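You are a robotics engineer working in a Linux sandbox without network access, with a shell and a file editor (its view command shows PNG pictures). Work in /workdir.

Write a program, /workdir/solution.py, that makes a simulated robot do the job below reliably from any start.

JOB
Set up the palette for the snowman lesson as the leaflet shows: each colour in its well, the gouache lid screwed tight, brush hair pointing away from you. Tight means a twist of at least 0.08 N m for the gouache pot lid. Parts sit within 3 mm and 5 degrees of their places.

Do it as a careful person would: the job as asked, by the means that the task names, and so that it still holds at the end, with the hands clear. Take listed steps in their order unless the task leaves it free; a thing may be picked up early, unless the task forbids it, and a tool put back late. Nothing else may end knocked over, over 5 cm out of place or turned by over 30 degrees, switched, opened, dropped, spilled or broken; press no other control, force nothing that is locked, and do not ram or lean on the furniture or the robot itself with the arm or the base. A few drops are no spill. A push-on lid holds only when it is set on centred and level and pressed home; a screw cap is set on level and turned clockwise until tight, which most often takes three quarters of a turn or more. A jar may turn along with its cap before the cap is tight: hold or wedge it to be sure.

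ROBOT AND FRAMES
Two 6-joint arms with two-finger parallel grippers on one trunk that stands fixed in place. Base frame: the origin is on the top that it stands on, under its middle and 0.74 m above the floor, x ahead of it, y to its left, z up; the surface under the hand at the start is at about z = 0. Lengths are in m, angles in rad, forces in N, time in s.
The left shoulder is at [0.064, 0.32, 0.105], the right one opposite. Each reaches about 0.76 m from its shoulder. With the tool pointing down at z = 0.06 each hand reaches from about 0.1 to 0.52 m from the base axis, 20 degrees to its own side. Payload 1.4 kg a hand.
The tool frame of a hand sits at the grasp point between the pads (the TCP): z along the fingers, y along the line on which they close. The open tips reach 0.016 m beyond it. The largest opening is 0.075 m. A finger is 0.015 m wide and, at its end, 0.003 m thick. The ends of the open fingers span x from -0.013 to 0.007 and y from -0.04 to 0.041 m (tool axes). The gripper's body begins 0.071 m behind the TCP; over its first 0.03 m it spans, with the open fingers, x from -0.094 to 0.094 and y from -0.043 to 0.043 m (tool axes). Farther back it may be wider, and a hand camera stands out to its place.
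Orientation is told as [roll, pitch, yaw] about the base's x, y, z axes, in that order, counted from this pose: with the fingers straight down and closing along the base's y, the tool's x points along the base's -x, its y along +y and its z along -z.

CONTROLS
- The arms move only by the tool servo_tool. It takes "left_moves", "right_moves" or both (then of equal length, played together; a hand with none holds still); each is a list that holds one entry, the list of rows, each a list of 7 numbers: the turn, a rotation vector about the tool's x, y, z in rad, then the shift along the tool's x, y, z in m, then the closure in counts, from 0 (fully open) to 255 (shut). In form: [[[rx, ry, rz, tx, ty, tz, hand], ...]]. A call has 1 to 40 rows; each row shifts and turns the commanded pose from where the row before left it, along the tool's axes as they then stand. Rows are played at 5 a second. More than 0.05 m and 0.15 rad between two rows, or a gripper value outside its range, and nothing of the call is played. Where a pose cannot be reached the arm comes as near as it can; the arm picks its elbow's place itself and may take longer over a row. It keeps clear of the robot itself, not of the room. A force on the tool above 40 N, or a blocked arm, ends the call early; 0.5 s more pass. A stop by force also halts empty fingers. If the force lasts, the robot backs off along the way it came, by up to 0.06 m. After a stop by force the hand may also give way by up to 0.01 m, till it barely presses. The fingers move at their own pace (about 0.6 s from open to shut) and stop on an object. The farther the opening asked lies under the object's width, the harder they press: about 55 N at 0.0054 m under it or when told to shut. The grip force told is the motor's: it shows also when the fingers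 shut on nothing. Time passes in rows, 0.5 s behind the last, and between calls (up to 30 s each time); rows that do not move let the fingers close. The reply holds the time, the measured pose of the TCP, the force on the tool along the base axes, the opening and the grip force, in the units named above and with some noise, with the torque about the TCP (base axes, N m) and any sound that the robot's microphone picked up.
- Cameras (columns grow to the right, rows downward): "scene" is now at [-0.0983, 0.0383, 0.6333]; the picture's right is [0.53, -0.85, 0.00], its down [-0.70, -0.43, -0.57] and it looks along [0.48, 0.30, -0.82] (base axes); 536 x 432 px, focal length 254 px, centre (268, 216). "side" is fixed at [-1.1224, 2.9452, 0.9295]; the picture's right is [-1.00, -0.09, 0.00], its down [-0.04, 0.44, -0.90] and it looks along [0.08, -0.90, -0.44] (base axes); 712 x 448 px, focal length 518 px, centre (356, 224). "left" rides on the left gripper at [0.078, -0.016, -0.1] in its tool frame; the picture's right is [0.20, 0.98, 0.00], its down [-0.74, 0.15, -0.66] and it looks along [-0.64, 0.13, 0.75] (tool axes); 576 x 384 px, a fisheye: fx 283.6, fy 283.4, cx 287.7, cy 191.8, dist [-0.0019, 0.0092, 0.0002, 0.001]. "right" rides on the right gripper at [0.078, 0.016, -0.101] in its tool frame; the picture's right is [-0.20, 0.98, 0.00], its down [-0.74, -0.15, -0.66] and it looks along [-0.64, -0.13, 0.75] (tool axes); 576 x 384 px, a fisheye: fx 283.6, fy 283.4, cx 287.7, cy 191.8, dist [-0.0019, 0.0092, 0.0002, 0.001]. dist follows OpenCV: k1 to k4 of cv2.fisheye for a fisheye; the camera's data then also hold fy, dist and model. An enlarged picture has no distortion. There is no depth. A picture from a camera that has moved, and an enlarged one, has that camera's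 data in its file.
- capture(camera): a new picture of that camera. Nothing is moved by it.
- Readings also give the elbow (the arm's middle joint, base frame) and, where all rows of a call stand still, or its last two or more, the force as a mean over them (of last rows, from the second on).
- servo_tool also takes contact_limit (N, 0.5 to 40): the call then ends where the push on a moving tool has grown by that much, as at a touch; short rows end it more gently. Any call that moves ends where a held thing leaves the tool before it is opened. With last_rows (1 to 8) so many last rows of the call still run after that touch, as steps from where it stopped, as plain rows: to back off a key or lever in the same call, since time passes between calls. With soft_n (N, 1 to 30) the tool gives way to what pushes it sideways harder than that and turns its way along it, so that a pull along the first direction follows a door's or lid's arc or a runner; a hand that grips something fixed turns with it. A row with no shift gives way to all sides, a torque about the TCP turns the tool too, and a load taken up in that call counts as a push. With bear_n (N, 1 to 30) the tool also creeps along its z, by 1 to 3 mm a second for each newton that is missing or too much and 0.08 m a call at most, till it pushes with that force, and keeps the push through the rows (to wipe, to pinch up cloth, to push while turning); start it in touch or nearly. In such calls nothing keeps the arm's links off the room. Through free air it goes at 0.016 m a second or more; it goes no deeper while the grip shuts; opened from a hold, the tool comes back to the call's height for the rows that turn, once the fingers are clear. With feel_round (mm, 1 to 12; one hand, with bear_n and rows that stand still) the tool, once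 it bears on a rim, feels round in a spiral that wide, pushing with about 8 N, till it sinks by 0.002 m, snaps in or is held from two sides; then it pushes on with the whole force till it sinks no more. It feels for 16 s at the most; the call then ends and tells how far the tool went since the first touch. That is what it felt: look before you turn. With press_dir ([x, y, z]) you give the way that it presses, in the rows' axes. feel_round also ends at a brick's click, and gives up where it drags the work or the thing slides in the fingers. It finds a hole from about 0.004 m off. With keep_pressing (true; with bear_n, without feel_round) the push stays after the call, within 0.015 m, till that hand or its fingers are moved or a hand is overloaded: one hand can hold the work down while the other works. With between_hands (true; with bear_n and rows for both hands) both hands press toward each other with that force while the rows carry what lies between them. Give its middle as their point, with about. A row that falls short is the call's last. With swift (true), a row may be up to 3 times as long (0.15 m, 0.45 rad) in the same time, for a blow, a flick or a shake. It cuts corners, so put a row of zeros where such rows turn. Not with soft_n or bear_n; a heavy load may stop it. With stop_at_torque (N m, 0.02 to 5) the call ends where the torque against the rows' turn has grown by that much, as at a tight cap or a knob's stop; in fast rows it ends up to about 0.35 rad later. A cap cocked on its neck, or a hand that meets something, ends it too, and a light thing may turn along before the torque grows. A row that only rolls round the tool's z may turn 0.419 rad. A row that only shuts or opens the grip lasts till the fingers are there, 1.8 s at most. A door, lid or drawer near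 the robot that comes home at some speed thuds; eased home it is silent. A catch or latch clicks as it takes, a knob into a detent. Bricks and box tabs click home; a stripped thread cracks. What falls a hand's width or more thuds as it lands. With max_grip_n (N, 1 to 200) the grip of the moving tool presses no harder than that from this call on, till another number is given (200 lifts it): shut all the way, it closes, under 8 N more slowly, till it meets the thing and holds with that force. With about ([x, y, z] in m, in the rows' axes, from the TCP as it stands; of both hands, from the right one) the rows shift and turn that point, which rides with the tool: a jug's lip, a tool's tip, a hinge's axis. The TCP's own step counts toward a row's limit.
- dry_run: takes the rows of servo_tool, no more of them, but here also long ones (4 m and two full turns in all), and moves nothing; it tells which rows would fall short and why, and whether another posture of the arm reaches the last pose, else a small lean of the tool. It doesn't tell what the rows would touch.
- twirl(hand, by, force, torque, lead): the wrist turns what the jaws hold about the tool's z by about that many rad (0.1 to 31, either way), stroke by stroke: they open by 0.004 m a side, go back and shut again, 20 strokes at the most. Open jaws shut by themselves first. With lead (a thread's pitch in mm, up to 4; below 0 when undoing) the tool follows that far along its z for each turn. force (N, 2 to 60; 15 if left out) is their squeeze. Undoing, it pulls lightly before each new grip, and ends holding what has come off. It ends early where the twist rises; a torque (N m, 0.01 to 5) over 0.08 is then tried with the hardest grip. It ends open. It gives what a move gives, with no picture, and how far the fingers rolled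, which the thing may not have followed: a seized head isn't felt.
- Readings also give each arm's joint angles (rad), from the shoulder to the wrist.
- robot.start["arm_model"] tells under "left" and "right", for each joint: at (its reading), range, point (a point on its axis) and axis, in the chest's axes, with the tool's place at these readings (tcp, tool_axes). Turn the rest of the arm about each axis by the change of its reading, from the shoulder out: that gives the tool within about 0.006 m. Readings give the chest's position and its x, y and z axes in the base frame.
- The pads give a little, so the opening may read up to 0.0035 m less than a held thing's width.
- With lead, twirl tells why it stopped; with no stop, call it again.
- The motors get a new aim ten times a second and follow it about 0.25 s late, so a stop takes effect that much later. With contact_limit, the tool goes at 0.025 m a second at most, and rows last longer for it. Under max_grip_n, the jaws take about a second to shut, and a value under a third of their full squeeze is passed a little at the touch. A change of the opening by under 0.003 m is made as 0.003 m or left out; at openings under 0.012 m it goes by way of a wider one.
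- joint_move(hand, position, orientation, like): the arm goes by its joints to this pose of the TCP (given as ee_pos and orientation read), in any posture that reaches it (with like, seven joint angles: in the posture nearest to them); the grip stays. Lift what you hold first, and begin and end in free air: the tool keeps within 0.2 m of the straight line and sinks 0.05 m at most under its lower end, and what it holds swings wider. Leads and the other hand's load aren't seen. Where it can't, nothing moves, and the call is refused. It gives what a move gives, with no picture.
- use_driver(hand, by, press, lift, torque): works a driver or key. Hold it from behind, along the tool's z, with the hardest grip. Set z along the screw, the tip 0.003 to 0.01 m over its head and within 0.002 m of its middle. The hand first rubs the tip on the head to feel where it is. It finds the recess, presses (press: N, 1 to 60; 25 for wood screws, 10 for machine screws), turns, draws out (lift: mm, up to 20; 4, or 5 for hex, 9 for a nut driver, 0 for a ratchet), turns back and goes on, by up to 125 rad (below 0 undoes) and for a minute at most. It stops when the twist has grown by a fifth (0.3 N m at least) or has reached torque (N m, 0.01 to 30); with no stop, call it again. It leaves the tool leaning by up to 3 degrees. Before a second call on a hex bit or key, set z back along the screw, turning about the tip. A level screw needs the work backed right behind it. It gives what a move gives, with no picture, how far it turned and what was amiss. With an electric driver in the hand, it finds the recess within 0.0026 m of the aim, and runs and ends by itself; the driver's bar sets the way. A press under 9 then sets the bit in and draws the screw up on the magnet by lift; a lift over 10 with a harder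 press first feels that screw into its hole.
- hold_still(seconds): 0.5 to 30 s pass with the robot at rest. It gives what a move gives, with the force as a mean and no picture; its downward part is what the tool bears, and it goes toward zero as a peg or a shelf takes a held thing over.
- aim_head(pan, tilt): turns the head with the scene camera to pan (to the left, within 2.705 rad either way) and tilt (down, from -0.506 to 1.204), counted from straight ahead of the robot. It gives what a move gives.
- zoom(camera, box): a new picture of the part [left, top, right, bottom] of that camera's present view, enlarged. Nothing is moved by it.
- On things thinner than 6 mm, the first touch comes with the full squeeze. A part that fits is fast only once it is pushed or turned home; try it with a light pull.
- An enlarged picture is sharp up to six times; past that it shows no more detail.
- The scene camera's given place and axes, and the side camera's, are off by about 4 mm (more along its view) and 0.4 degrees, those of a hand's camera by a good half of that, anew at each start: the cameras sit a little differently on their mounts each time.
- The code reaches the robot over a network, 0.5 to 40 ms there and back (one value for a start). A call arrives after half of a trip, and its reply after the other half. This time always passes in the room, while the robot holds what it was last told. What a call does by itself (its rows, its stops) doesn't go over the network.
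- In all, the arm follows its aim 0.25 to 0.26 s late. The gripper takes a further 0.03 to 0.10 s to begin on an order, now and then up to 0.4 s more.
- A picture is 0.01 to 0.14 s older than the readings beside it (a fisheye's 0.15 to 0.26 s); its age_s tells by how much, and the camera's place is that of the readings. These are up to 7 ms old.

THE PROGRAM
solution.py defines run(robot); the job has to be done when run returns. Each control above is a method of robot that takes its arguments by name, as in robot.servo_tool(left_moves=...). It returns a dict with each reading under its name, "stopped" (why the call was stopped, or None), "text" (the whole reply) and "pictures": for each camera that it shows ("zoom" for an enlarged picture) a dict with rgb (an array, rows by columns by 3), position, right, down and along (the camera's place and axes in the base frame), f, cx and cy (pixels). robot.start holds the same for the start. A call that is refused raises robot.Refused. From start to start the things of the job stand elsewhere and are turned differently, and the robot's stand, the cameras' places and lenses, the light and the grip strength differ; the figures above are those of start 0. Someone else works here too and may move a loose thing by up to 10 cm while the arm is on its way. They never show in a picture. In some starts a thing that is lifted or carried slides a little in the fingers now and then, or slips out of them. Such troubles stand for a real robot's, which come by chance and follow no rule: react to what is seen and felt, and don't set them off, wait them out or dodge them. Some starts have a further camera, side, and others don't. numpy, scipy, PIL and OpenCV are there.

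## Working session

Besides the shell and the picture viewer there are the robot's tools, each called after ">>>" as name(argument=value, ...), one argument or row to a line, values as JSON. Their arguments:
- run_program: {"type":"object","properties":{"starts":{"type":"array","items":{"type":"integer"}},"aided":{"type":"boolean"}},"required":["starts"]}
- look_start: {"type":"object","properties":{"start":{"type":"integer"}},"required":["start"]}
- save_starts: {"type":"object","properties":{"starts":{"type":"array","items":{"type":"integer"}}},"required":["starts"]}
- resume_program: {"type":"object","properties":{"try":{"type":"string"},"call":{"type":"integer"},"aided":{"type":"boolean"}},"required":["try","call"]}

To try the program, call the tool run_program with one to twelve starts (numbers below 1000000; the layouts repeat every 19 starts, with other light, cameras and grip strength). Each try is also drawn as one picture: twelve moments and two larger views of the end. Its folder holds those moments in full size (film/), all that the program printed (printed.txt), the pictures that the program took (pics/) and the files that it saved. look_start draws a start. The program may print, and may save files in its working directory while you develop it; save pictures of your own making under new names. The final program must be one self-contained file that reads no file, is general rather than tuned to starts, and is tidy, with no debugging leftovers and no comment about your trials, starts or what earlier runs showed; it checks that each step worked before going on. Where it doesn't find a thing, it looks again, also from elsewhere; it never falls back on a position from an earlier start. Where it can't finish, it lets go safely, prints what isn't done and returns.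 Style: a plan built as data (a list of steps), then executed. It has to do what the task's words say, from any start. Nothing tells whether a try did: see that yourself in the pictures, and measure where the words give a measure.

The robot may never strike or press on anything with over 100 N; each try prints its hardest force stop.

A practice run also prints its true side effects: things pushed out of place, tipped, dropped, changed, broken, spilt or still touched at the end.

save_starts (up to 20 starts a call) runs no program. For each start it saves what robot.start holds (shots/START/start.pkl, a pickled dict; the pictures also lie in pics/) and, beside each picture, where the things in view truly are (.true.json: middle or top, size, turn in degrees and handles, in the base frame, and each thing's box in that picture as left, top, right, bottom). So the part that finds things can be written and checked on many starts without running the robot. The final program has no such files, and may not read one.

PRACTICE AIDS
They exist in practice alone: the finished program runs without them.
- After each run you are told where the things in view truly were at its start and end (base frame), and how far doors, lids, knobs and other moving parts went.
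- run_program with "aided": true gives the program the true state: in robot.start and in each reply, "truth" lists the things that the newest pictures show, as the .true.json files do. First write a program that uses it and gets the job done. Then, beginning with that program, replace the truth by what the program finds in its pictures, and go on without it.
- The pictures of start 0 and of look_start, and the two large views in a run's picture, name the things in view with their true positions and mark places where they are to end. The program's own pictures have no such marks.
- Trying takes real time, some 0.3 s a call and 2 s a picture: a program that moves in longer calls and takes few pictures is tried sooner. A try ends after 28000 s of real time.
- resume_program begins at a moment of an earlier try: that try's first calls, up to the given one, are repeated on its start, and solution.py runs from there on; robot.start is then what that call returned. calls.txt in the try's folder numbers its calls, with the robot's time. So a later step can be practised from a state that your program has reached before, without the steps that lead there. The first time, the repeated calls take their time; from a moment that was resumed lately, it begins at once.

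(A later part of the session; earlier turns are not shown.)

```bash
cd /workdir && cat src/e_desk.py src/f_finding.py
```

```text
# ------------------------------------------------------------------ the desk

Solid = namedtuple("Solid", "frame half rounding")
BOARD_HALF = np.array([0.17, 0.45])
CUBE = grid(*[(-1, 1)] * 3)


def block(low, high, rounding=0.0):
    return Solid(pose(np.add(low, high) / 2), np.subtract(high, low) / 2, rounding)


def moved(frame, solid):
    return solid._replace(frame=frame @ solid.frame)


def post(centre, radius, height):
    return moved(pose(centre), block((-radius, -radius, 0), (radius, radius, height), radius))


PALETTE_SOLIDS = [block((*-PALETTE_HALF, -0.014), (*PALETTE_HALF, 0)),
                  *(block((x - 0.004, 0.119, 0), (x + 0.004, 0.191, POST_TOP)) for x in (-0.055, 0.051))]
FURNITURE = [
    block((-1, -1, -0.1), (1, 1, -PALETTE_TOP)),  # desk
    block((*-BOARD_HALF, -0.05), (*BOARD_HALF, BOARD_TOP - PALETTE_TOP)),  # board
    *(block((x - 0.004, -0.432, -0.02), (x + 0.004, -0.336, 0.01)) for x in (-0.055, 0.051)),  # brush rests
    moved(pose((0.188, 0, -PALETTE_TOP), rot(24 * DEG * Y)), block((0, -0.215, 0), (0.03, 0.215, 0.31))),  # leaflet
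    block((-0.07, 0.5, -0.05), (0.19, 0.7, 0.04), 0.06),  # rag
    block((0.39, -1, -0.1), (0.6, 1, 1)),  # walls
    block((-1.2, -1, -0.1), (1, -0.72, 1))]
MAST = [post(NOWHERE, 0.052, 0.012), post(NOWHERE, 0.042, 0.04), post(NOWHERE, 0.027, 0.7)]
ARM_BASE = [block((-0.037, -0.102, 0), (0.037, 0.102, 0.008)), post(NOWHERE, 0.045, 0.14)]


class Obstacles:
    def __init__(self, solids):
        inverses = np.array([inv(solid.frame) for solid in solids])
        self.turns, self.shifts = inverses[:, :3, :3].transpose(0, 2, 1), inverses[:, None, :3, 3]
        self.rounding = np.array([solid.rounding for solid in solids])[:, None]
        self.core = np.array([solid.half - solid.rounding * (X + Y) for solid in solids])[:, None]

    def distances(self, points):
        """From each solid to each point; below zero inside."""
        x, y, z = np.moveaxis(np.abs(points @ self.turns + self.shifts) - self.core, 2, 0)
        side = np.hypot(np.maximum(x, 0), np.maximum(y, 0)) + np.minimum(np.maximum(x, y), 0) - self.rounding
        return np.hypot(np.maximum(side, 0), np.maximum(z, 0)) + np.minimum(np.maximum(side, z), 0)

    def clearance(self, points, room=0.0):
        return (self.distances(points) - room).min()


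class Thing:
    """A part of the job. home is its place in the palette's frame, frame its last known pose."""

    def __init__(self, name, kind, colour, place, yaw=0.0):
        self.name, self.kind, self.colour = name, kind, np.array(colour) / 100
        self.home = pose(place, rot(yaw * Z))
        self.frame = None
        self.placed = False
        self.refuted, self.missed = [], []
        length, width = kind.half
        self.shape = block((-length, -width, 0), (length, width, kind.height), kind.rounding)
        rim = grid(np.linspace(-length, length, 3 + int(length / 0.015)), (-width, 0, width), (0, kind.height))
        core = np.array([length - kind.rounding, width - kind.rounding, 1])
        self.skin = np.clip(rim, -core, core) + kind.rounding * unit(rim - np.clip(rim, -core, core))

    @property
    def middle(self):
        return middle_of(self.kind, self.frame)

    @property
    def hull(self):
        return apply(self.frame, self.skin)

    def solid(self):
        return moved(self.frame, self.shape)


class Desk:
    """What is known of the workplace. The furniture is told from where the palette first stood."""

    def __init__(self, palette, things, arms):
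        self.origin = self.palette = palette
        self.things, self.arms = things, arms

    def ground(self, point):
        """The height of what a thing would stand on at this point."""
        for frame, half, height in ((self.palette, PALETTE_HALF, PALETTE_TOP), (self.origin, BOARD_HALF, BOARD_TOP)):
            if (np.abs((point - frame[:3, 3]) @ frame[:3, :2]) < half).all():
                return height
        return 0.0

    def covers(self, point, margin=0.0):
        """Whether a loose thing could lie at this point."""
        x, y, _ = apply(inv(self.origin), point)
        back = 0.185 if abs(y) < 0.21 - margin else 0.3
        return -0.46 - margin < x < back + margin and -0.6 - margin < y < 0.62 + margin

    def lying(self, *but):
        held = [arm.load for arm in self.arms]
        return [thing for thing in self.things if thing.frame is not None and thing not in held and thing not in but]

    def obstacles(self, arm, *but, other_arm=True):
        robot = list(MAST)
        for each in self.arms:
            robot += [moved(pose(each.chain.base), solid) for solid in ARM_BASE]
            if other_arm and each is not arm:
                robot += [post(point - radius * Z, radius, 2 * radius) for point, radius in each.balls()[2:]]
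        return Obstacles([moved(self.origin, solid) for solid in FURNITURE]
                         + [moved(self.palette, solid) for solid in PALETTE_SOLIDS]
                         + [moved(pose(arm.errors[6:]), solid) for solid in robot]
                         + [thing.solid() for thing in self.lying(*but)])

    def hulls(self, view, before=None):
        """The hulls of all known things, or of those that may hide this one in the picture."""
        known = [thing for thing in self.things if thing.frame is not None and thing is not before]
        if before is not None:
            reach = norm(before.middle - view.frame[:3, 3])
            known = [thing for thing in known if norm(thing.middle - view.frame[:3, 3]) < reach]
        return [thing.hull for thing in known]

    def hide_robot(self, view):
        balls = [ball for arm in self.arms for ball in arm.balls()]
        balls += [(np.array([-0.2 * height, 0, height]), 0.03) for height in np.arange(0.03, 0.5, 0.03)]
        for point, radius in balls:
            if apply(inv(view.frame), point)[2] > 2 * radius:
                view.hide(point + radius * unit(grid(*[(-1, 0, 1)] * 3)))


# ------------------------------------------------------------ finding things

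Sighting = namedtuple("Sighting", "kind frame score colour")
LEVEL, TIPPED, FALLEN = (0,), (0, 12 * DEG, 24 * DEG), (45 * DEG, 65 * DEG, 90 * DEG, np.pi)
LOOSE = [0.03, 0.03, 0.005, 0.15, 0.15, 0.3]
CLOSE_UP = (10, 7, 5, 3, 2, 2)
SURE, LIKELY = 0.78, 0.58


def is_long(kind):
    return kind.half[0] > 0.05


def stances(kind, tilts):
    """Rotations to try: level, or tipped by these angles over one of its edges."""
    step = min(10 * DEG, 0.009 / kind.half[0]) if kind.period else 30 * DEG
    turns = []
    for tilt in LEVEL if is_long(kind) else tilts:
        span = kind.period if tilt % np.pi == 0 else 2 * np.pi
        turns += [rot(yaw * Z) @ rot(tilt * X) for yaw in np.linspace(0, span, max(1, round(span / step)), False)]
    return turns


def resting(desk, kind, point, turn):
    """The pose with this rotation in which a thing would rest over this point."""
    corners = (CUBE * [*kind.half, kind.height / 2]) @ turn.T
    lowest = corners[corners[:, 2] < corners[:, 2].min() + 1 * MM].mean(0)
    middle = np.r_[point[:2], desk.ground(point + lowest) - lowest[2]]
    return pose(middle - turn[:, 2] * kind.height / 2, turn)


def aligned(kind, frame, like):
    """Of the poses in which the thing looks the same, the one nearest to another."""
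    yaw = yaw_of(inv(frame) @ like)
    return frame @ turned((round(yaw / kind.period) * kind.period if kind.period else yaw) * Z)


def above(model, level):
    """A model without the edges that are sunk in a well."""
    def edges(eye):
        samples = model(eye)
        return samples[samples[:, 0, 2] > level]
    return edges


def best_fit(fits, frame):
    return max(fits, key=lambda fit: fit.score * min(1, fit.seen + 0.4), default=Fit(frame, 0.0, 0.0, None))


def pinpoint(view, model, guesses, radius, reaches=(5, 4, 3, 2, 2), spread=LOOSE):
    """The best fit near these guesses."""
    matches = scan(view, model, guesses, radius)[:5]
    return best_fit([refine([view], model, frame, frame, spread, reaches) for _, frame in matches], guesses[0])


def locate(desk, view, kind, point, radius, reaches=(5, 4, 3, 2, 2)):
    """The best fit near this point, in whatever stance."""
    fits = []
    for tilts in (TIPPED, FALLEN)[:1 if is_long(kind) else 2]:
        if not fits or fits[0].score < SURE:
            guesses = [resting(desk, kind, point, turn) for turn in stances(kind, tilts)]
            fits.append(pinpoint(view, kind.edges, guesses, radius, reaches))
    return best_fit(fits, None)


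def find_palette(view, guesses, radius):
    return pinpoint(view, palette_edges, guesses, radius, (8, 5, 4, 3, 2, 2), [0.03, 0.03, 0.008, 0.05, 0.05, 0.1])


def white_of(view, palette):
    """The palette's colour in this picture."""
    pixels = view.project(apply(palette, grid(np.linspace(-0.04, 0.04, 9), (0.056, 0.112, -0.122), (0,))))
    return np.percentile(sample(view.image, pixels[None])[0], 60, axis=0)


def colour_of(view, kind, frame):
    """The thing's colour, where it has no glare."""
    spots = kind.swatch
    if kind is PAN and unit(view.frame[:3, 3] - frame[:3, 3]) @ frame[:3, 2] < 0.35:
        side = max(SIDES, key=lambda side: (view.frame[:3, 3] - frame[:3, 3]) @ frame[:3, :3] @ side)
        spots = 0.017 * side + SPOTS[:, :1] * np.cross(Z, side) + (0.014 + 0.3 * SPOTS[:, 1:2]) * Z
    colours = sample(view.image, view.project(apply(frame, spots))[None])[0]
    return np.median(colours[np.argsort(colours.min(1))[:len(colours) // 2]], 0) / view.white


def mismatch(thing, colour):
    """How unlike the thing's colour this one is, allowing for shade; about 1 is the limit."""
    ratio = np.log((colour + 0.12) / (thing.colour + 0.12))
    return np.hypot(norm(ratio - ratio.mean()) / 0.4, ratio.mean() / (0.5 if thing.kind is PAN else 0.65))


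def sweep(desk, views, kind, tilts):
    """All that looks like this kind of thing in these pictures."""
    turns, matches = stances(kind, tilts), []
    for view in views:
        pitch = 0.13 * view.focal[0]
        cells = grid(*(np.arange(size % pitch / 2, size, pitch) for size in view.size))
        for point in view.on_level(cells, 0.02):
            if desk.covers(point, 0.05) and view.scale(point) > 600:
                guesses = [resting(desk, kind, point, turn) for turn in turns]
                matches += [(score, middle_of(kind, frame), view)
                            for score, frame in scan(view, kind.edges, guesses, 0.6 * pitch / view.scale(point), 3)[:40]
                            if score > 0.62]
    spots, sightings = [thing.middle for thing in desk.things if thing.placed], []
    for _, point, view in sorted(matches, key=lambda match: -match[0]):
        if len(sightings) < (24 if kind is PAN else 16) and desk.covers(point) and all(
                norm((point - spot)[:2]) > 0.02 for spot in spots):
            spots.append(point)
            fit = locate(desk, view, kind, point, 0.016)
            for frame in [fit.frame] + [fit.frame @ turned(np.pi * Z)] * (kind is DISH):
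                sightings.append(Sighting(kind, frame, fit.score * min(1, fit.seen + 0.4), colour_of(view, kind, frame)))
    return sightings


def claim(desk, sightings):
    """Gives the loose things the sightings that suit them best."""
    loose = [thing for thing in desk.things if not thing.placed]

    def cost(thing, sighting):
        if thing.kind is not sighting.kind or sighting.score < LIKELY or mismatch(thing, sighting.colour) > 1.2:
            return 0.0
        if any(norm(middle_of(thing.kind, sighting.frame) - spot) < 0.015 for spot in thing.refuted):
            return 0.0
        return mismatch(thing, sighting.colour) - 4 * sighting.score

    kept, taken = [], [thing.middle for thing in desk.things if thing.placed]
    for sighting in sorted(sightings, key=lambda sighting: -sighting.score):
        middle = middle_of(sighting.kind, sighting.frame)
        if any(cost(thing, sighting) for thing in loose) and all(norm(middle - spot) > 0.022 for spot in taken):
            kept.append(sighting)
            taken.append(middle)
    costs = np.array([[cost(thing, sighting) for sighting in kept] for thing in loose]).reshape(len(loose), len(kept))
    for row, column in zip(*linear_sum_assignment(costs)):
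        if costs[row, column] < 0:
            loose[row].frame = kept[column].frame
```

```bash
cd /workdir && cat src/g_motion.py src/h_grasps.py
```

```text
# ------------------------------------------------------------ motion planning

def polar(arm, heading, radius, height, lean):
    """A tool pose told from the arm's base; the heading counts outward, away from the other arm."""
    turn = rot(arm.sign * heading * Z)
    return pose(arm.chain.base + radius * turn @ X + height * Z, turn @ rot(-lean * Y) @ FINGERS_DOWN)


def room_at(arm, joints, opening, obstacles, loaded=False):
    points, room = arm.body(joints, opening)
    if loaded:
        skin = apply(arm.forward(joints) @ arm.hold, arm.load.skin)
        points, room = np.concatenate([points, skin]), np.r_[room, np.zeros(len(skin))]
    return obstacles.clearance(points, room)


def route(desk, arm, start, goal):
    """A low, free path of joint angles from the start to the goal, or None."""
    obstacles = desk.obstacles(arm)
    opening = arm.opening if arm.load else max(arm.opening, WIDEST * (1 - arm.closure / 255))

    def room(joints):
        return room_at(arm, joints, opening, obstacles, arm.load is not None)

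    first, last = arm.forward(start), arm.forward(goal)
    needed = min(0.009, room(start) - 1 * MM, room(goal) - 1 * MM)
    shares = np.linspace(0, 1, 5 + int(np.abs((goal - start) * [30, 20, 20, 12, 12, 9]).max()))[1:-1]
    plain = [start + share * (goal - start) for share in shares]

    def detour(lift, retreat, lead):
        for share in shares:
            bump = min(1, share / lead, (1 - share) / lead)
            progress = share if lead > 0.2 else np.clip((share - lead) / (1 - 2 * lead), 0, 1)
            frame = arm.forward(start + progress * (goal - start))
            frame[:3, 3] -= bump * retreat * unit((frame[:3, 3] - arm.chain.base) * [1, 1, 0])
            frame[2, 3] = first[2, 3] + progress * (last[2, 3] - first[2, 3]) + bump * lift
            yield arm.solve(frame, 0.005)

    ways = sorted(itertools.product((0, 0.015, 0.035, 0.06), (0, 0.03, 0.08, 0.16, -0.06, -0.13), (0.25, 0.15)),
                  key=lambda way: 2 * way[0] + abs(way[1]) - way[2] / 10)
    for candidate in itertools.chain([detour(*ways[0]), plain], itertools.starmap(detour, ways[1:])):
        path = [start]
        for joints in candidate:
            if joints is None or np.abs(joints - path[-1]).max() > 0.8 or room(joints) < needed:
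                break
            path.append(joints)
        else:
            return path[1:] + [goal]
    return None


def way_to(desk, arm, goal):
    """A route from where the arm is, if need be by way of a high posture; or None."""
    path = route(desk, arm, arm.joints, goal)
    for share, radius, lean in grid((0.5, 0, 1), (0.28, 0.38), (0.3, 0.6)):
        if path is not None:
            break
        heading = -(arm.joints + share * (goal - arm.joints))[0]
        stop = arm.solve(polar(arm, heading, radius, 0.16, lean))
        if stop is not None and room_at(arm, stop, WIDEST, desk.obstacles(arm), arm.load is not None) > 0.015:
            legs = route(desk, arm, arm.joints, stop), route(desk, arm, stop, goal)
            path = None if None in legs else legs[0] + legs[1]
    return path


# ------------------------------------------------------------- grasp planning

PAD = 0.008
CARRY = 0.055
STAGING_COST = 0.8
ROCKING = 20 * DEG
SKEWS = [turned(skew) for skew in DEG * grid((-24, -12, 0, 12, 24), (0,), (-36, -24, -12, 0, 12, 24, 36)) if skew.any()]
Access = namedtuple("Access", "cost frame tool opening askew")
Transfer = namedtuple("Transfer", "cost arm grip pick put home")


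def grips_of(kind):
    """Tool poses in the thing's frame: each way to close on it, at each lean about that line."""
    count = {0: 12, np.pi / 2: 4}.get(kind.period, 2)
    grips = []
    for yaw, lean in grid(np.arange(count) * 2 * np.pi / count, np.arange(-180, 180, 10) * DEG):
        turn = rot(yaw * Z) @ rot(-lean * Y) @ FINGERS_DOWN
        point = kind.pinch + 0.007 * (np.cos(lean) + abs(np.sin(lean)) - 1) * Z
        if abs(lean) > 45 * DEG:
            point = 0.5 * (kind.pinch + kind.height / 2 * Z) - 0.002 * turn[:, 2]
        grips.append(pose(point - PAD * turn[:, 2], turn))
    return grips


def hover_of(tool, thing, frame):
    """The pose, back along the fingers, from which the hand looks at the thing."""
    level = max(CARRY + 0.007, apply(frame, thing.skin)[:, 2].max() + 0.012) + 0.016
    return tool @ pose(-np.clip((level - tool[2, 3]) / -tool[2, 2], 0.03, 0.065) * Z)


def lifted_of(tool, thing, frame):
    """The pose in which the thing is carried off, or brought in."""
    height = max(CARRY - apply(frame, thing.skin)[:, 2].min(), 0.03)
    return pose(height * (Z - 0.6 * tool[:3, 2] * [1, 1, 0])) @ tool


def slant_cost(tool):
    slant = np.arccos(np.clip(-tool[2, 2], -1, 1))
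    return 0.5 * slant + 2 * slant ** 2 if slant < 52 * DEG else np.inf


def alike(kind, frame):
    """The poses that do as well as this one for a square or a round thing."""
    count = {0: 12, np.pi / 2: 4}.get(kind.period, 1)
    return [frame @ turned(k * 2 * np.pi / count * Z) for k in range(count)]


def settled(desk, kind, frame):
    """The pose that a thing takes when it is let go in this one."""
    turn = rot(yaw_of(frame) * Z) if tilt_of(frame) < 30 * DEG else frame[:3, :3]
    return resting(desk, kind, middle_of(kind, frame), turn)


def access(arm, obstacles, thing, frame, grip, gaps, skew=None):
    """How well the arm gets at the thing in this pose with this grip, its pads one of these gaps off; or None.

    With a skew the pads come askew to the thing and straighten it as they close."""
    tool, width, cost = frame @ grip, thing.kind.width, 0.0
    if skew is not None:
        tool = tool @ pose(PAD * Z) @ skew @ pose(-PAD * Z)
        across = apply(inv(tool) @ frame, thing.skin)[:, 1]
        tool, width = tool @ pose((across.min() + across.max()) / 2 * Y), np.ptp(across)
        cost = 0.4 + 2 * norm(rotvec(skew))
    cost += slant_cost(tool)
    if cost == np.inf or width + 2 * min(gaps) > WIDEST:
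        return None
    hover, postures = hover_of(tool, thing, frame), []
    for step in (tool, between(tool, hover, 0.35), hover, lifted_of(tool, thing, frame)):
        postures.append(arm.solve(step))
        if postures[-1] is None:
            return None
    room, opening = max((min(side, *(room_at(arm, joints, width + 2 * side, obstacles) + 1 * MM
                                     for joints in postures[:2])), width + 2 * side) for side in gaps)
    if room < 2 * MM or min(room_at(arm, joints, opening, obstacles) for joints in postures[2:]) < 2 * MM:
        return None
    slack = np.abs(np.array(postures)[..., None] - arm.chain.limits).min()
    cost += 0.4 * max(0, 1 - slack / 0.25) + max(0, 1 - room / min(max(gaps), 5 * MM))
    cost += sum(shift < 0.015 and turn < 25 * DEG for shift, turn in (gap(tool, other) for other in thing.missed))
    return Access(cost, frame, tool, min(opening, WIDEST), skew is not None)


def cheapest(options):
    return min(filter(None, options), key=lambda option: option.cost, default=None)


class Planner:
    """Works out by which arm and grip, and by way of which resting place, a thing gets home."""
    PICK_GAPS, PUT_GAPS = (3.5 * MM, 8 * MM), (2.5 * MM,)

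    def __init__(self, desk, thing, ignored=()):
        self.desk, self.thing = desk, thing
        self.grips = grips_of(thing.kind)
        self.keys = list(itertools.product(desk.arms, range(len(self.grips))))
        self.obstacles = {arm: desk.obstacles(arm, thing, *ignored, other_arm=False) for arm in desk.arms}
        self.homes = alike(thing.kind, desk.palette @ thing.home)

    def accesses(self, keys, frames, gaps, skews=(None,)):
        """The best access, over these poses and skews, for each arm and grip."""
        found = {(arm, index): cheapest(access(arm, self.obstacles[arm], self.thing, frame, self.grips[index], gaps, skew)
                                        for frame in frames for skew in skews) for arm, index in keys}
        return {key: value for key, value in found.items() if value}

    def picks(self, askew):
        skews = [None] + SKEWS * (askew and not is_long(self.thing.kind))
        return self.accesses(self.keys, [self.thing.frame], self.PICK_GAPS, skews)

    def seats(self, keys):
        """A screw lid has to be held square to the wrist's axis."""
        square = [key for key in keys if self.thing.kind is not LID or self.grips[key[1]][2, 2] < -np.cos(6 * DEG)]
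        return self.accesses(square, self.homes, self.PUT_GAPS)

    def join(self, picks, puts, home):
        return cheapest(Transfer(picks[key].cost + puts[key].cost * (2 if home else 0.3), key[0], self.grips[key[1]],
                                 picks[key], puts[key], home) for key in picks if key in puts)

    def spots(self, turns):
        """Free, level resting poses, those first that both hands get at well."""
        desk, kind = self.desk, self.thing.kind
        obstacles = self.obstacles[desk.arms[0]]
        points = apply(desk.origin, grid(np.arange(-0.24, 0.15, 0.03), np.arange(-0.42, 0.43, 0.03), (0,)))
        reaches = np.array([norm((points - arm.chain.base)[:, :2], axis=1) for arm in desk.arms])
        for point in points[np.argsort(np.abs(reaches - 0.33).max(0))]:
            frames = []
            for turn in turns:
                frame = resting(desk, kind, point, turn)
                skin = apply(frame, self.thing.skin)
                grounds = {desk.ground(spot) for spot in skin + 0.008 * unit(skin - middle_of(kind, frame))}
                if len(grounds) > 1 or PALETTE_TOP in grounds or obstacles.distances(skin)[2:].min() < 0.02:
                    continue
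                frames.append(frame)
            if frames:
                yield frames

    def staged(self, picks, tilt):
        """The best first transfer of those that set the thing down at this tilt for a second one."""
        kind, best = self.thing.kind, None
        yaws = np.arange(0, 2 * np.pi if tilt or is_long(kind) else kind.period, 30 * DEG)
        turns = [rot(yaw * Z) @ rot(tilt * X) for yaw in (yaws if len(yaws) else [0])]
        costs = {key: pick.cost + 0.3 * min(slant_cost(frame @ self.grips[key[1]]) for frame in alike(kind, turned(tilt * X)))
                 for key, pick in picks.items()}
        picks = {key: picks[key] for key in sorted(costs, key=costs.get)[:14] if costs[key] < np.inf}
        seats = dict(sorted(self.seats(self.keys).items(), key=lambda item: item[1].cost)[:16])
        for number, frames in enumerate(self.spots(turns) if picks else ()):
            for frame in frames:
                first = self.join(picks, self.accesses(picks, alike(kind, frame), self.PUT_GAPS), False)
                second = first and self.onward(settled(self.desk, kind, frame), seats)
                if second:
                    best = cheapest([best, first._replace(cost=first.cost + second.cost + STAGING_COST + 3 * tilt)])
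            if number > 30 or best and number > 1:
                break
        return best

    def onward(self, frame, seats):
        """How the thing would go on from a resting pose: home, or else on to its feet."""
        if tilt_of(frame) < 5 * DEG:
            return self.join(self.accesses(seats, [frame], self.PICK_GAPS), seats, True)
        picks = self.accesses(self.keys, [frame], self.PICK_GAPS)
        upright = [resting(self.desk, self.thing.kind, frame[:3, 3], rot(yaw * Z) @ rot(ROCKING * X))
                   for yaw in np.arange(0, 360, 60) * DEG]
        return self.join(picks, self.accesses(picks, [each for pose_ in upright for each in alike(self.thing.kind, pose_)],
                                              self.PUT_GAPS), False)

    def renewed(self, transfer):
        """The same transfer for the thing's newest pose, if it is still about as good."""
        for skews in ([None], SKEWS):
            pick = cheapest(access(transfer.arm, self.obstacles[transfer.arm], self.thing, self.thing.frame,
                                   transfer.grip, self.PICK_GAPS, skew) for skew in skews)
            if pick and pick.cost < transfer.pick.cost + 0.5:
                return transfer._replace(pick=pick)
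        return None

    def best_of(self, picks, homeward):
        direct = self.join(picks, self.seats(picks), True) if homeward else None
        if not picks or direct and direct.cost < cheapest(picks.values()).cost + STAGING_COST + 0.6:
            return direct
        return cheapest([direct, self.staged(picks, 0)])

    def next_transfer(self, homeward, holder=None):
        """The best next transfer; with a holder, one that goes on from its present grip."""
        if holder is None:
            picks = self.picks(False)
        else:
            self.grips.append(inv(holder.hold))
            picks = {(holder, -1): Access(0.0, self.thing.frame, holder.tool, holder.opening, False)}
        best = self.best_of(picks, homeward)
        if holder is None and (best is None or best.pick.cost > 1.5):
            picks = self.picks(True)
            best = cheapest([best, self.best_of(picks, homeward)])
        if is_long(self.thing.kind):
            return best
        return best or self.staged(picks, ROCKING) or self.staged(picks, np.pi / 2)


def lying_on(desk, thing):
    """The loose things that lean on this one."""
    lifted = apply(raised(thing.frame, 0.012), grid(*(np.linspace(-half, half, 5) for half in thing.kind.half),
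                                                    (0, thing.kind.height)))
    return [other for other in desk.lying(thing) if not other.placed and other.middle[2] > thing.middle[2] + 4 * MM
            and tilt_of(other.frame) > 30 * DEG and Obstacles([other.solid()]).clearance(lifted) < 1 * MM]


def hindrance(desk, thing):
    """A loose neighbour without which a hand would get at the thing, or None."""
    near = [other for other in desk.lying(thing) if not other.placed and norm(other.middle - thing.middle) < 0.13]
    near.sort(key=lambda other: norm(other.middle - thing.middle))
    for others in [[other] for other in near[:4]] + [near[:3]] * (len(near) > 1):
        if Planner(desk, thing, others).picks(False):
            return next((other for other in others if Planner(desk, other).picks(True)), None)
    return None
```

```bash
cd /workdir && cat src/i_job.py
```

```text
# -------------------------------------------------------------------- the job

def parts():
    """The leaflet: each part with its colour, in percent of the palette's white, and its place."""
    colours = {"leaf green": (35, 74, 20), "lemon": (113, 104, 9), "orange": (112, 56, 16), "ochre": (89, 72, 33),
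               "turquoise": (21, 72, 75), "cobalt": (24, 38, 94), "violet": (49, 26, 75), "grey": (58, 61, 66),
               "sienna": (47, 28, 21), "red": (100, 22, 20), "rose": (104, 51, 75), "black": (24, 24, 24)}
    floor = -WELL_DEPTH
    return [Thing(name + " pan", PAN, colour, (*well, floor)) for (name, colour), well in zip(colours.items(), PAN_WELLS)] + [
        Thing("mixing dish", DISH, (42, 56, 80), (*DISH_WELL, floor), -np.pi / 2),
        Thing("gouache pot", POT, (105, 106, 110), (*POT_WELL, floor)),
        Thing("dipper", DIPPER, (32, 33, 34), (*DIPPER_WELL, floor)),
        Thing("lid", LID, (33, 34, 36), (*POT_WELL, floor + LID_SEAT)),
        Thing("wash brush", WASH_BRUSH, (24, 53, 53), (0, 0.171, 0.0155)),
        Thing("round brush", ROUND_BRUSH, (64, 22, 21), (0, 0.130, 0.014))]


LID_SEAT = 0.034
GRIP_FORCE, TOUCH_FORCE, LID_TORQUE = 20, 8, 0.14
ATTEMPTS = 9
SEARCH = MM * np.array([[0, 0, 0], [0, 0, 0], [1, 0, 0], [-1, 0, 0], [0, 1, 0], [0, -1, 0]])
PARKED = [(heading, 0.24, 0.16, 0.2) for heading in (1.3, 0.9, 0.5, 0.2, 0.0)]
SWUNG_BACK, SWUNG_IN = [(2.3, 0.45, 0.17, 0.55)], [(-0.5, 0.42, 0.17, 0.5)]
SURVEY_POSTURES = [(SWUNG_BACK, SWUNG_BACK), (SWUNG_IN, SWUNG_BACK), (SWUNG_BACK, SWUNG_IN)]
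SCOUTING = grid(np.arange(-1.6, 2.1, 0.6), (0.2,)).tolist() + grid(np.arange(1.4, -1.1, -0.4), (0.37,)).tolist()
SURVEY_TILES = grid((-0.23, 0.05), (-0.4, -0.19, 0.02, 0.23, 0.44), (0,))


class Job:
    def __init__(self, robot):
        self.robot = robot
        self.arms = [Arm(robot, side) for side in ("left", "right")]
        self.things = {thing.name: thing for thing in parts()}
        self.desk = self.head = self.head_error = self.white = None
        self.palette_doubted = False

    # ---- moving about

    def travel(self, arm, tool):
        goal = arm.solve(tool, 0.005)
        path = None if goal is None else way_to(self.desk, arm, goal)
        if path is None:
            raise Trouble("the %s arm has no free way" % arm.side)
        reason = arm.follow(path)
        if reason:
            raise Trouble("the %s arm was stopped on its way: %s" % (arm.side, reason))

    def has_room(self, arm, tool):
        joints = arm.solve(tool)
        return joints is not None and room_at(arm, joints, WIDEST, self.desk.obstacles(arm)) > 0.015

    def take_posture(self, arm, postures):
        """Takes the first of these postures for which there is room."""
        for posture in postures:
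            tool = polar(arm, *posture)
            if gap(arm.tool, tool)[0] < 0.03:
                return
            if self.has_room(arm, tool):
                return self.travel(arm, tool)

    def back_off(self, arm):
        """Gets a hand out from between things; it keeps only what it has a known hold on."""
        if arm.load is not None and arm.opening < arm.load.kind.width - 6 * MM:
            arm.load.frame, arm.load = None, None
        if arm.load is None and arm.closure == 255:
            arm.open_to(arm.opening + 6 * MM)
            arm.play(arm.still(1))
        tool = arm.tool
        way = Z if arm.load else -tool[:3, 2]
        for height in (0.1, 0.085, 0.07):
            path = arm.straight(pose((height - tool[2, 3]) / max(way[2], 0.6) * way) @ tool)
            if tool[2, 3] < height - 0.01 and path is not None:
                arm.follow(path, 0.4)
                return

    def employ(self, arm):
        for other in self.arms:
            if other is not arm:
                self.take_posture(other, PARKED)
        if len(arm.sightings) < 3:
            self.calibrate(arm)

    # ---- the head's camera

    def orient(self):
        """Finds the palette and turns the head to it."""
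        view = View(self.robot.start["pictures"]["scene"])
        for pan in (None, 0.5, -0.5, 0.0):
            if pan is not None:
                self.robot.aim_head(pan=pan, tilt=0.95)
                view = View(self.robot.capture(camera="scene")["pictures"]["scene"])
            fit = best_fit([find_palette(view, [pose(point, rot(yaw * Z)) for yaw in np.arange(-9, 10, 3) * DEG], 0.07)
                            for point in grid((0.27, 0.4), np.arange(-0.5, 0.51, 0.125), (PALETTE_TOP,))], np.eye(4))
            if fit.score > 0.7:
                break
        else:
            raise Trouble("the palette is not to be seen")
        palette = pose(view.on_level(view.project(fit.frame[:3, 3]), PALETTE_TOP), rot(yaw_of(fit.frame) * Z))
        self.desk = Desk(palette, list(self.things.values()), self.arms)
        sight = apply(palette, (-0.08, 0.05, 0)) - view.frame[:3, 3] * [1, 0, 1]
        self.robot.aim_head(pan=float(np.arctan2(sight[1], sight[0])), tilt=float(np.arctan2(-sight[2], norm(sight[:2]))))
        self.head = View(self.robot.capture(camera="scene")["pictures"]["scene"])

    def head_view(self, point, radius):
        box = self.head.box(point, radius, self.head.size[0] / self.head.size[1])
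        view = View(self.robot.zoom(camera="scene", box=box)["pictures"]["zoom"])
        if self.head_error is not None:
            view.frame = self.head_error @ view.frame
        view.white = self.white
        self.desk.hide_robot(view)
        return view

    def check_palette(self):
        """The first time this ties the head's camera to the palette; later it follows a palette that has moved."""
        desk = self.desk
        view = self.head_view(desk.palette[:3, 3], 0.24)
        guesses = [desk.palette @ turned(yaw * Z) for yaw in np.arange(-10, 11, 2) * DEG]
        fit = find_palette(view.without(desk.hulls(view)), guesses, 0.1)
        if fit.score < 0.6:
            raise Trouble("the palette is not to be seen")
        if self.head_error is None:
            self.head_error, self.white = desk.palette @ inv(fit.frame), white_of(view, fit.frame)
            return
        seen = pose(view.on_level(view.project(fit.frame[:3, 3]), PALETTE_TOP), rot(yaw_of(fit.frame) * Z))
        shift, turn = gap(seen, desk.palette)
        if shift > 2 * MM or turn > 0.6 * DEG:
            for thing in desk.things:
                if thing.placed:
                    thing.frame = seen @ inv(desk.palette) @ thing.frame
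            desk.palette = seen

    def sweep_for_missing(self, views, tilts, wanted):
        kinds = {id(thing.kind): thing.kind for thing in wanted if thing.frame is None}
        claim(self.desk, [sighting for kind in kinds.values() if tilts != FALLEN or not is_long(kind)
                          for sighting in sweep(self.desk, views, kind, tilts)])

    def survey(self, wanted=None):
        """Looks over the desk with the head's camera, the arms out of its way, till these things are found."""
        wanted, views = wanted or self.desk.things, []
        for postures in SURVEY_POSTURES:
            for arm, posture in sorted(zip(self.arms, postures), key=lambda pair: pair[1] is SWUNG_IN):
                self.take_posture(arm, posture + PARKED)
            self.check_palette()
            views += [self.head_view(point, 0.19) for point in apply(self.desk.origin, SURVEY_TILES)]
            self.sweep_for_missing(views[-len(SURVEY_TILES):], LEVEL, wanted)
            if all(thing.frame is not None for thing in wanted):
                return
        self.sweep_for_missing(views, FALLEN, wanted)

    def find(self, thing):
        """Looks for a thing with the head's camera, and then from close by with the hands'."""
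        self.survey([thing])
        for arm, (heading, radius) in itertools.product(self.arms, SCOUTING):
            if thing.frame is not None:
                return
            tool = polar(arm, heading, radius, 0.16, 0.25)
            if self.desk.covers(tool[:3, 3], 0.05) and self.has_room(arm, tool):
                self.employ(arm)
                self.travel(arm, tool)
                view = arm.look()
                self.sweep_for_missing([view.without(self.desk.hulls(view))], LEVEL + FALLEN, [thing])
        if thing.frame is None:
            thing.refuted.clear()
            raise Trouble("the %s is nowhere to be seen" % thing.name)

    # ---- the hands' cameras

    def calibrate(self, arm):
        """Learns the errors of an arm's readings from views of its fingers and of the palette."""
        arm.open_to(WIDEST)
        fingers_found = False
        for spin, height, lean, aside in ((0, 0.14, 0.15, 0), (0.7, 0.11, 0.0, 0.06), (-0.7, 0.12, 0.35, -0.06),
                                          (0.3, 0.13, 0.3, 0), (-0.3, 0.13, 0.1, 0)):
            sight = (apply(self.desk.palette, (-0.02, aside, 0)) - arm.chain.base) * [1, 1, 0]
            far = np.clip((norm(sight) - 0.4) / 0.2, 0, 1)
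            turn = rot((np.arctan2(sight[1], sight[0]) + spin * (1 - 0.4 * far)) * Z)
            offset = sight - 0.06 * turn @ X
            offset *= np.clip(norm(offset), 0.22, 0.4) / norm(offset)
            self.travel(arm, pose(arm.chain.base + offset + height * Z, turn @ rot(-(lean + 0.2 * far) * Y) @ FINGERS_DOWN))
            fingers_found = fingers_found or arm.find_fingers()
            if fingers_found:
                view = arm.look()
                fit = self.palette_in([view], arm, True)
                if fit.score > 0.6:
                    arm.white = white_of(view, fit.frame) if arm.white is None else arm.white
                    arm.learn(inv(arm.tool) @ fit.frame, fit.covariance, self.desk.palette)
            if len(arm.sightings) >= 3:
                return
        raise Trouble("the %s hand's camera does not make out its fingers and the palette" % arm.side)

    def palette_in(self, views, arm, afar=False, guess=None):
        """Fits the palette in pictures from this hand, the widest first."""
        desk = self.desk
        views = [view.without(desk.hulls(view)) for view in views]
        guess = desk.palette if guess is None else guess
        if afar:
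            guess = find_palette(views[0], [guess @ turned(yaw * Z) for yaw in np.arange(-9, 10, 1.5) * DEG], 0.04).frame
        spread = np.repeat([3 * MM, 1 * DEG], 3) * (3 if afar else 1)
        fit = refine(views[:1], palette_edges, guess, guess, spread, (8, 5, 3))
        return refine(views, palette_edges, fit.frame, guess, spread, (5, 3, 2, 2))

    def examine(self, arm, thing):
        """Takes a close look at a loose thing and its neighbours."""
        desk, kind, before = self.desk, thing.kind, thing.frame
        view = arm.look(thing.middle, 0.065 + kind.half[0])
        clear = view.without(desk.hulls(view, thing))
        guesses = [raised(before, height) @ turned(yaw * Z) for yaw in np.arange(-6, 7, 3) * DEG for height in (-0.004, 0.004)]
        fit = pinpoint(clear, kind.edges, guesses, 0.025, CLOSE_UP)
        if fit.score < SURE:
            fit = best_fit([fit, locate(desk, clear, kind, thing.middle, 0.025, CLOSE_UP)], None)
        middle = middle_of(kind, fit.frame)
        if fit.score < 0.5 or fit.seen < 0.3 or any(norm(other.middle - middle) < 0.012 for other in desk.lying(thing)):
            thing.refuted.append(thing.middle)
            thing.frame = None
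            raise Trouble("the %s is not where it was seen" % thing.name)
        thing.frame = aligned(kind, fit.frame, before)
        shift = thing.middle - middle_of(kind, before)
        for other in desk.lying(thing):
            if not other.placed and norm(other.middle - thing.middle) < 0.085:
                fit = pinpoint(view, other.kind.edges, [pose(share * shift) @ other.frame for share in (0, 1)], 0.012, CLOSE_UP)
                if fit.score > LIKELY and fit.seen > 0.5:
                    other.frame = fit.frame

    def inspect_load(self, arm):
        """Measures how the thing sits in the fingers; gives the picture."""
        thing = arm.load
        kind, guess = thing.kind, arm.tool @ arm.hold
        view = arm.look(middle_of(kind, guess), 0.045 + 0.8 * kind.half[0])
        fit = refine([view], kind.edges, guess, guess, np.repeat([3 * MM, 5 * DEG], 3), (12, 8, 5, 3, 2, 2))
        if fit.score < SURE:
            pad = arm.tool @ pose(PAD * Z)
            guesses = [pad @ turned(pitch * Y) @ inv(pad) @ guess for pitch in np.arange(-30, 31, 5) * DEG]
            fit = best_fit([fit, pinpoint(view, kind.edges, guesses, 0.015, CLOSE_UP)], None)
        if fit.score < 0.45:
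            raise Trouble("the %s is not to be seen in the fingers" % thing.name)
        thing.frame = aligned(kind, fit.frame, guess)
        arm.hold = inv(arm.tool) @ thing.frame
        return view

    # ---- picking and putting

    def approach(self, thing, homeward):
        """Brings a hand over the thing; gives the transfer that holds up to a close look."""
        transfer = Planner(self.desk, thing).next_transfer(homeward)
        for _ in range(3):
            if transfer is None:
                break
            arm = transfer.arm
            self.employ(arm)
            arm.open_to(WIDEST)
            self.travel(arm, hover_of(transfer.pick.tool, thing, thing.frame))
            self.examine(arm, thing)
            planner = Planner(self.desk, thing)
            transfer = planner.renewed(transfer) or planner.next_transfer(homeward)
            if transfer and transfer.arm is arm:
                shift, turn = gap(arm.tool, hover_of(transfer.pick.tool, thing, thing.frame))
                if shift < 0.02 and turn < 25 * DEG:
                    return transfer
        return None

    def pick(self, thing, transfer):
        arm, tool = transfer.arm, transfer.pick.tool
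        hover = hover_of(tool, thing, thing.frame)
        thing.missed.append(tool)
        arm.open_to(transfer.pick.opening)
        arm.slide(hover)
        arm.slide(between(tool, hover, 0.5), speed=0.4)
        arm.slide(tool, speed=0.12, contact_limit=TOUCH_FORCE)
        if gap(arm.tool, tool)[0] > 3.5 * MM:
            raise Trouble("the fingers met something on the way to the %s" % thing.name)
        arm.open_to(0)
        arm.play(arm.still(2), max_grip_n=GRIP_FORCE)
        if not -5 * MM < arm.opening - thing.kind.width < 0.3 * thing.kind.width:
            raise Trouble("the fingers did not close on the %s" % thing.name)
        arm.load, arm.hold, thing.placed = thing, inv(transfer.grip), False
        arm.slide(raised(arm.tool, 0.01), lifted_of(tool, thing, thing.frame))
        self.check_grip(arm)
        thing.missed.pop()

    def check_grip(self, arm):
        if arm.opening < arm.load.kind.width - 6 * MM:
            raise Trouble("the %s has slipped out of the fingers" % arm.load.name)

    def release(self, arm):
        """Opens a little and draws the fingers back."""
        thing, tool = arm.load, arm.tool
        thing.frame = tool @ arm.hold
        arm.open_to(max(arm.opening, thing.kind.width) + 2 * Planner.PUT_GAPS[0])
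        arm.play(arm.still(1))
        arm.load = None
        hover = hover_of(tool, thing, thing.frame)
        arm.slide(between(tool, hover, 0.45), speed=0.4)
        arm.open_to(WIDEST)
        arm.slide(hover)

    def carry(self, arm, frame):
        """Brings the load over this pose and looks whether it can still be set down there; gives the picture."""
        thing, hold = arm.load, arm.hold
        self.travel(arm, lifted_of(frame @ inv(hold), thing, frame))
        self.check_grip(arm)
        view = self.inspect_load(arm)
        self.check_hold(arm, hold, frame)
        return view

    def check_hold(self, arm, hold, frame):
        thing = arm.load
        shift, turn = gap(hold, arm.hold)
        if (shift > 5 * MM or turn > 6 * DEG) and not access(arm, self.desk.obstacles(arm), thing, frame, inv(arm.hold),
                                                             Planner.PUT_GAPS):
            raise Trouble("the %s has shifted in the fingers" % thing.name)

    def rest(self, arm, frame):
        """Sets the load down at a resting place."""
        thing = arm.load
        self.carry(arm, frame)
        tool = frame @ inv(arm.hold)
        arm.slide(raised(tool, 0.02), raised(tool, 0.008))
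        arm.slide(raised(tool, -0.008), speed=0.04, contact_limit=5)
        self.check_grip(arm)
        self.release(arm)
        thing.frame = settled(self.desk, thing.kind, thing.frame)

    def line_up(self, arm, home):
        """Carries the load to its place; gives the palette's pose as this hand sees it."""
        desk = self.desk
        close = self.carry(arm, desk.palette @ home)
        views = [arm.look(), close]
        fit = self.palette_in(views, arm)
        if fit.score < 0.6:
            fit = self.palette_in(views, arm, True)
        if fit.score < 0.6 or gap(fit.frame, desk.palette)[0] > 0.012:
            self.palette_doubted = True
            raise Trouble("the palette is not where it was seen")
        seen = inv(arm.tool) @ fit.frame
        arm.learn(seen, fit.covariance, desk.palette)
        return arm.tool @ seen

    def take_aim(self, arm, palette, home, height):
        """Holds the load at this height over its place till it is seen to be steady; gives the palette's pose."""
        desk, thing = self.desk, arm.load
        for _ in range(4):
            hold = arm.hold
            arm.slide(raised(palette @ home, height) @ inv(hold), speed=0.2)
            self.check_grip(arm)
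            view = self.inspect_load(arm)
            palette = refine([view.without(desk.hulls(view))], palette_edges, palette, palette,
                             np.repeat([1 * MM, 0.15 * DEG], 3), (8, 5, 3, 2, 2)).frame
            self.check_hold(arm, hold, palette @ home)
            if norm(apply(hold, thing.skin) - apply(arm.hold, thing.skin), axis=1).max() < 2 * MM:
                break
        return palette

    def insert(self, arm, home, depth):
        """Lowers the load into its place, whose rim it meets at this height over home."""
        def over(height):
            return raised(palette @ home, depth + height) @ inv(arm.hold)

        palette = self.line_up(arm, home)
        arm.slide(over(0.016))
        for attempt, offset in enumerate(SEARCH):
            if attempt % 2 == 0:
                palette = self.take_aim(arm, palette, home, depth + 0.006)
            arm.slide(pose(offset) @ over(0.003), speed=0.1)
            arm.slide(pose(offset) @ over(-0.005), speed=0.05, contact_limit=TOUCH_FORCE)
            self.check_grip(arm)
            if arm.tool[2, 3] < over(-0.0028)[2, 3]:
                arm.slide(over(-depth - 0.0012), speed=0.06, contact_limit=TOUCH_FORCE)
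                return
            arm.slide(over(0.006), speed=0.2)
        self.palette_doubted = True
        raise Trouble("the %s does not go into its place" % arm.load.name)

    def is_home(self, thing, frame, palette):
        home = palette @ thing.home
        shift, turn = gap(aligned(thing.kind, frame, home), home)
        return shift < 2.5 * MM and turn < 4 * DEG

    def confirm(self, arm, thing):
        """Checks from the hand that the thing sits in its place."""
        desk, kind = self.desk, thing.kind
        view = arm.look(thing.middle, 0.06 + kind.half[0])
        palette = self.palette_in([view], arm).frame
        view = view.without(desk.hulls(view, thing))
        home = aligned(kind, palette @ thing.home, thing.frame)
        fit = refine([view], above(kind.edges, 1.5 * MM - thing.home[2, 3]), home, home,
                     np.repeat([2 * MM, 2 * DEG], 3), (6, 4, 3, 2, 2))
        if fit.score < SURE:
            fit = best_fit([fit, locate(desk, view, kind, thing.middle, 0.02, CLOSE_UP)], None)
        thing.frame = desk.palette @ inv(palette) @ fit.frame if fit.score > 0.45 else None
        thing.placed = thing.frame is not None and self.is_home(thing, fit.frame, palette)
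        if not thing.placed:
            raise Trouble("the %s does not sit in its place" % thing.name)

    def screw_on(self, arm, home):
        """Sets the lid on the pot and turns it till it is tight."""
        lid, pot = arm.load, self.things["gouache pot"]
        home = pose(apply(inv(self.desk.palette) @ pot.frame, LID_SEAT * Z), home[:3, :3])
        depth = POT.height - LID_SEAT
        palette = self.line_up(arm, home)
        arm.slide(raised(palette @ home, depth + 0.016) @ inv(arm.hold))
        palette = self.take_aim(arm, palette, home, depth + 0.006)
        arm.slide(raised(palette @ home, depth + 0.003) @ inv(arm.hold), speed=0.1)
        checkpoint('lid over pot')
        arm.slide(raised(palette @ home, -0.003) @ inv(arm.hold), speed=0.04, contact_limit=5)
        say('lid at', six(inv(palette @ home) @ arm.tool @ arm.hold))
        self.inspect_load(arm)
        checkpoint('lid on pot')
        for k in range(3):
            arm.note(self.robot.twirl(hand=arm.side, by=6.3, force=25, torque=LID_TORQUE, lead=2.0))
            say(arm.reply['text'], {k: v for k, v in arm.reply.items() if 'left' not in k and 'right' not in k and k not in ('text', 'truth')})
            say('lid at', six(inv(palette @ home) @ arm.tool @ arm.hold))
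            if arm.reply['stopped']:
                break
        arm.aim = arm.reading
        self.release(arm)
        arm.look(lid.middle, 0.06)
        lid.placed = True

    def advance(self, thing, homeward=True):
        """Makes one transfer: home if the grip allows it, else to a resting place."""
        desk = self.desk
        arm = next((arm for arm in self.arms if arm.load is thing), None)
        transfer = None
        if arm is None:
            if thing.frame is None:
                self.find(thing)
            for other in lying_on(desk, thing):
                return self.advance(other, False)
            transfer = self.approach(thing, homeward)
            if transfer is None:
                other = hindrance(desk, thing) if homeward else None
                if other is None:
                    raise Trouble("no hand gets at the %s" % thing.name)
                return self.advance(other, False)
            arm = transfer.arm
            self.pick(thing, transfer)
        if transfer is None or transfer.pick.askew or arm.opening > thing.kind.width + 1 * MM:
            self.inspect_load(arm)
            transfer = Planner(desk, thing).next_transfer(homeward, arm)
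            if transfer is None:
                raise Trouble("the %s cannot be set down with this grip" % thing.name)
        home = inv(desk.palette) @ transfer.put.frame
        if not transfer.home:
            return self.rest(arm, transfer.put.frame)
        if thing.kind is LID:
            return self.screw_on(arm, home)
        self.insert(arm, home, (POST_TOP if is_long(thing.kind) else 0) - home[2, 3])
        self.release(arm)
        self.confirm(arm, thing)

    def recover(self):
        for arm in self.arms:
            self.back_off(arm)

    def place(self, name):
        thing = self.things[name]
        for _ in range(ATTEMPTS):
            try:
                if self.palette_doubted:
                    self.palette_doubted = False
                    for arm in self.arms:
                        self.take_posture(arm, PARKED)
                    self.check_palette()
                for arm in self.arms:
                    if arm.load not in (None, thing):
                        self.advance(arm.load, False)
                self.advance(thing)
            except Trouble as trouble:
                print("%s: %s" % (name, trouble))
                self.recover()
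            if thing.placed:
                return
        raise Trouble("the %s is not in its place" % name)
```

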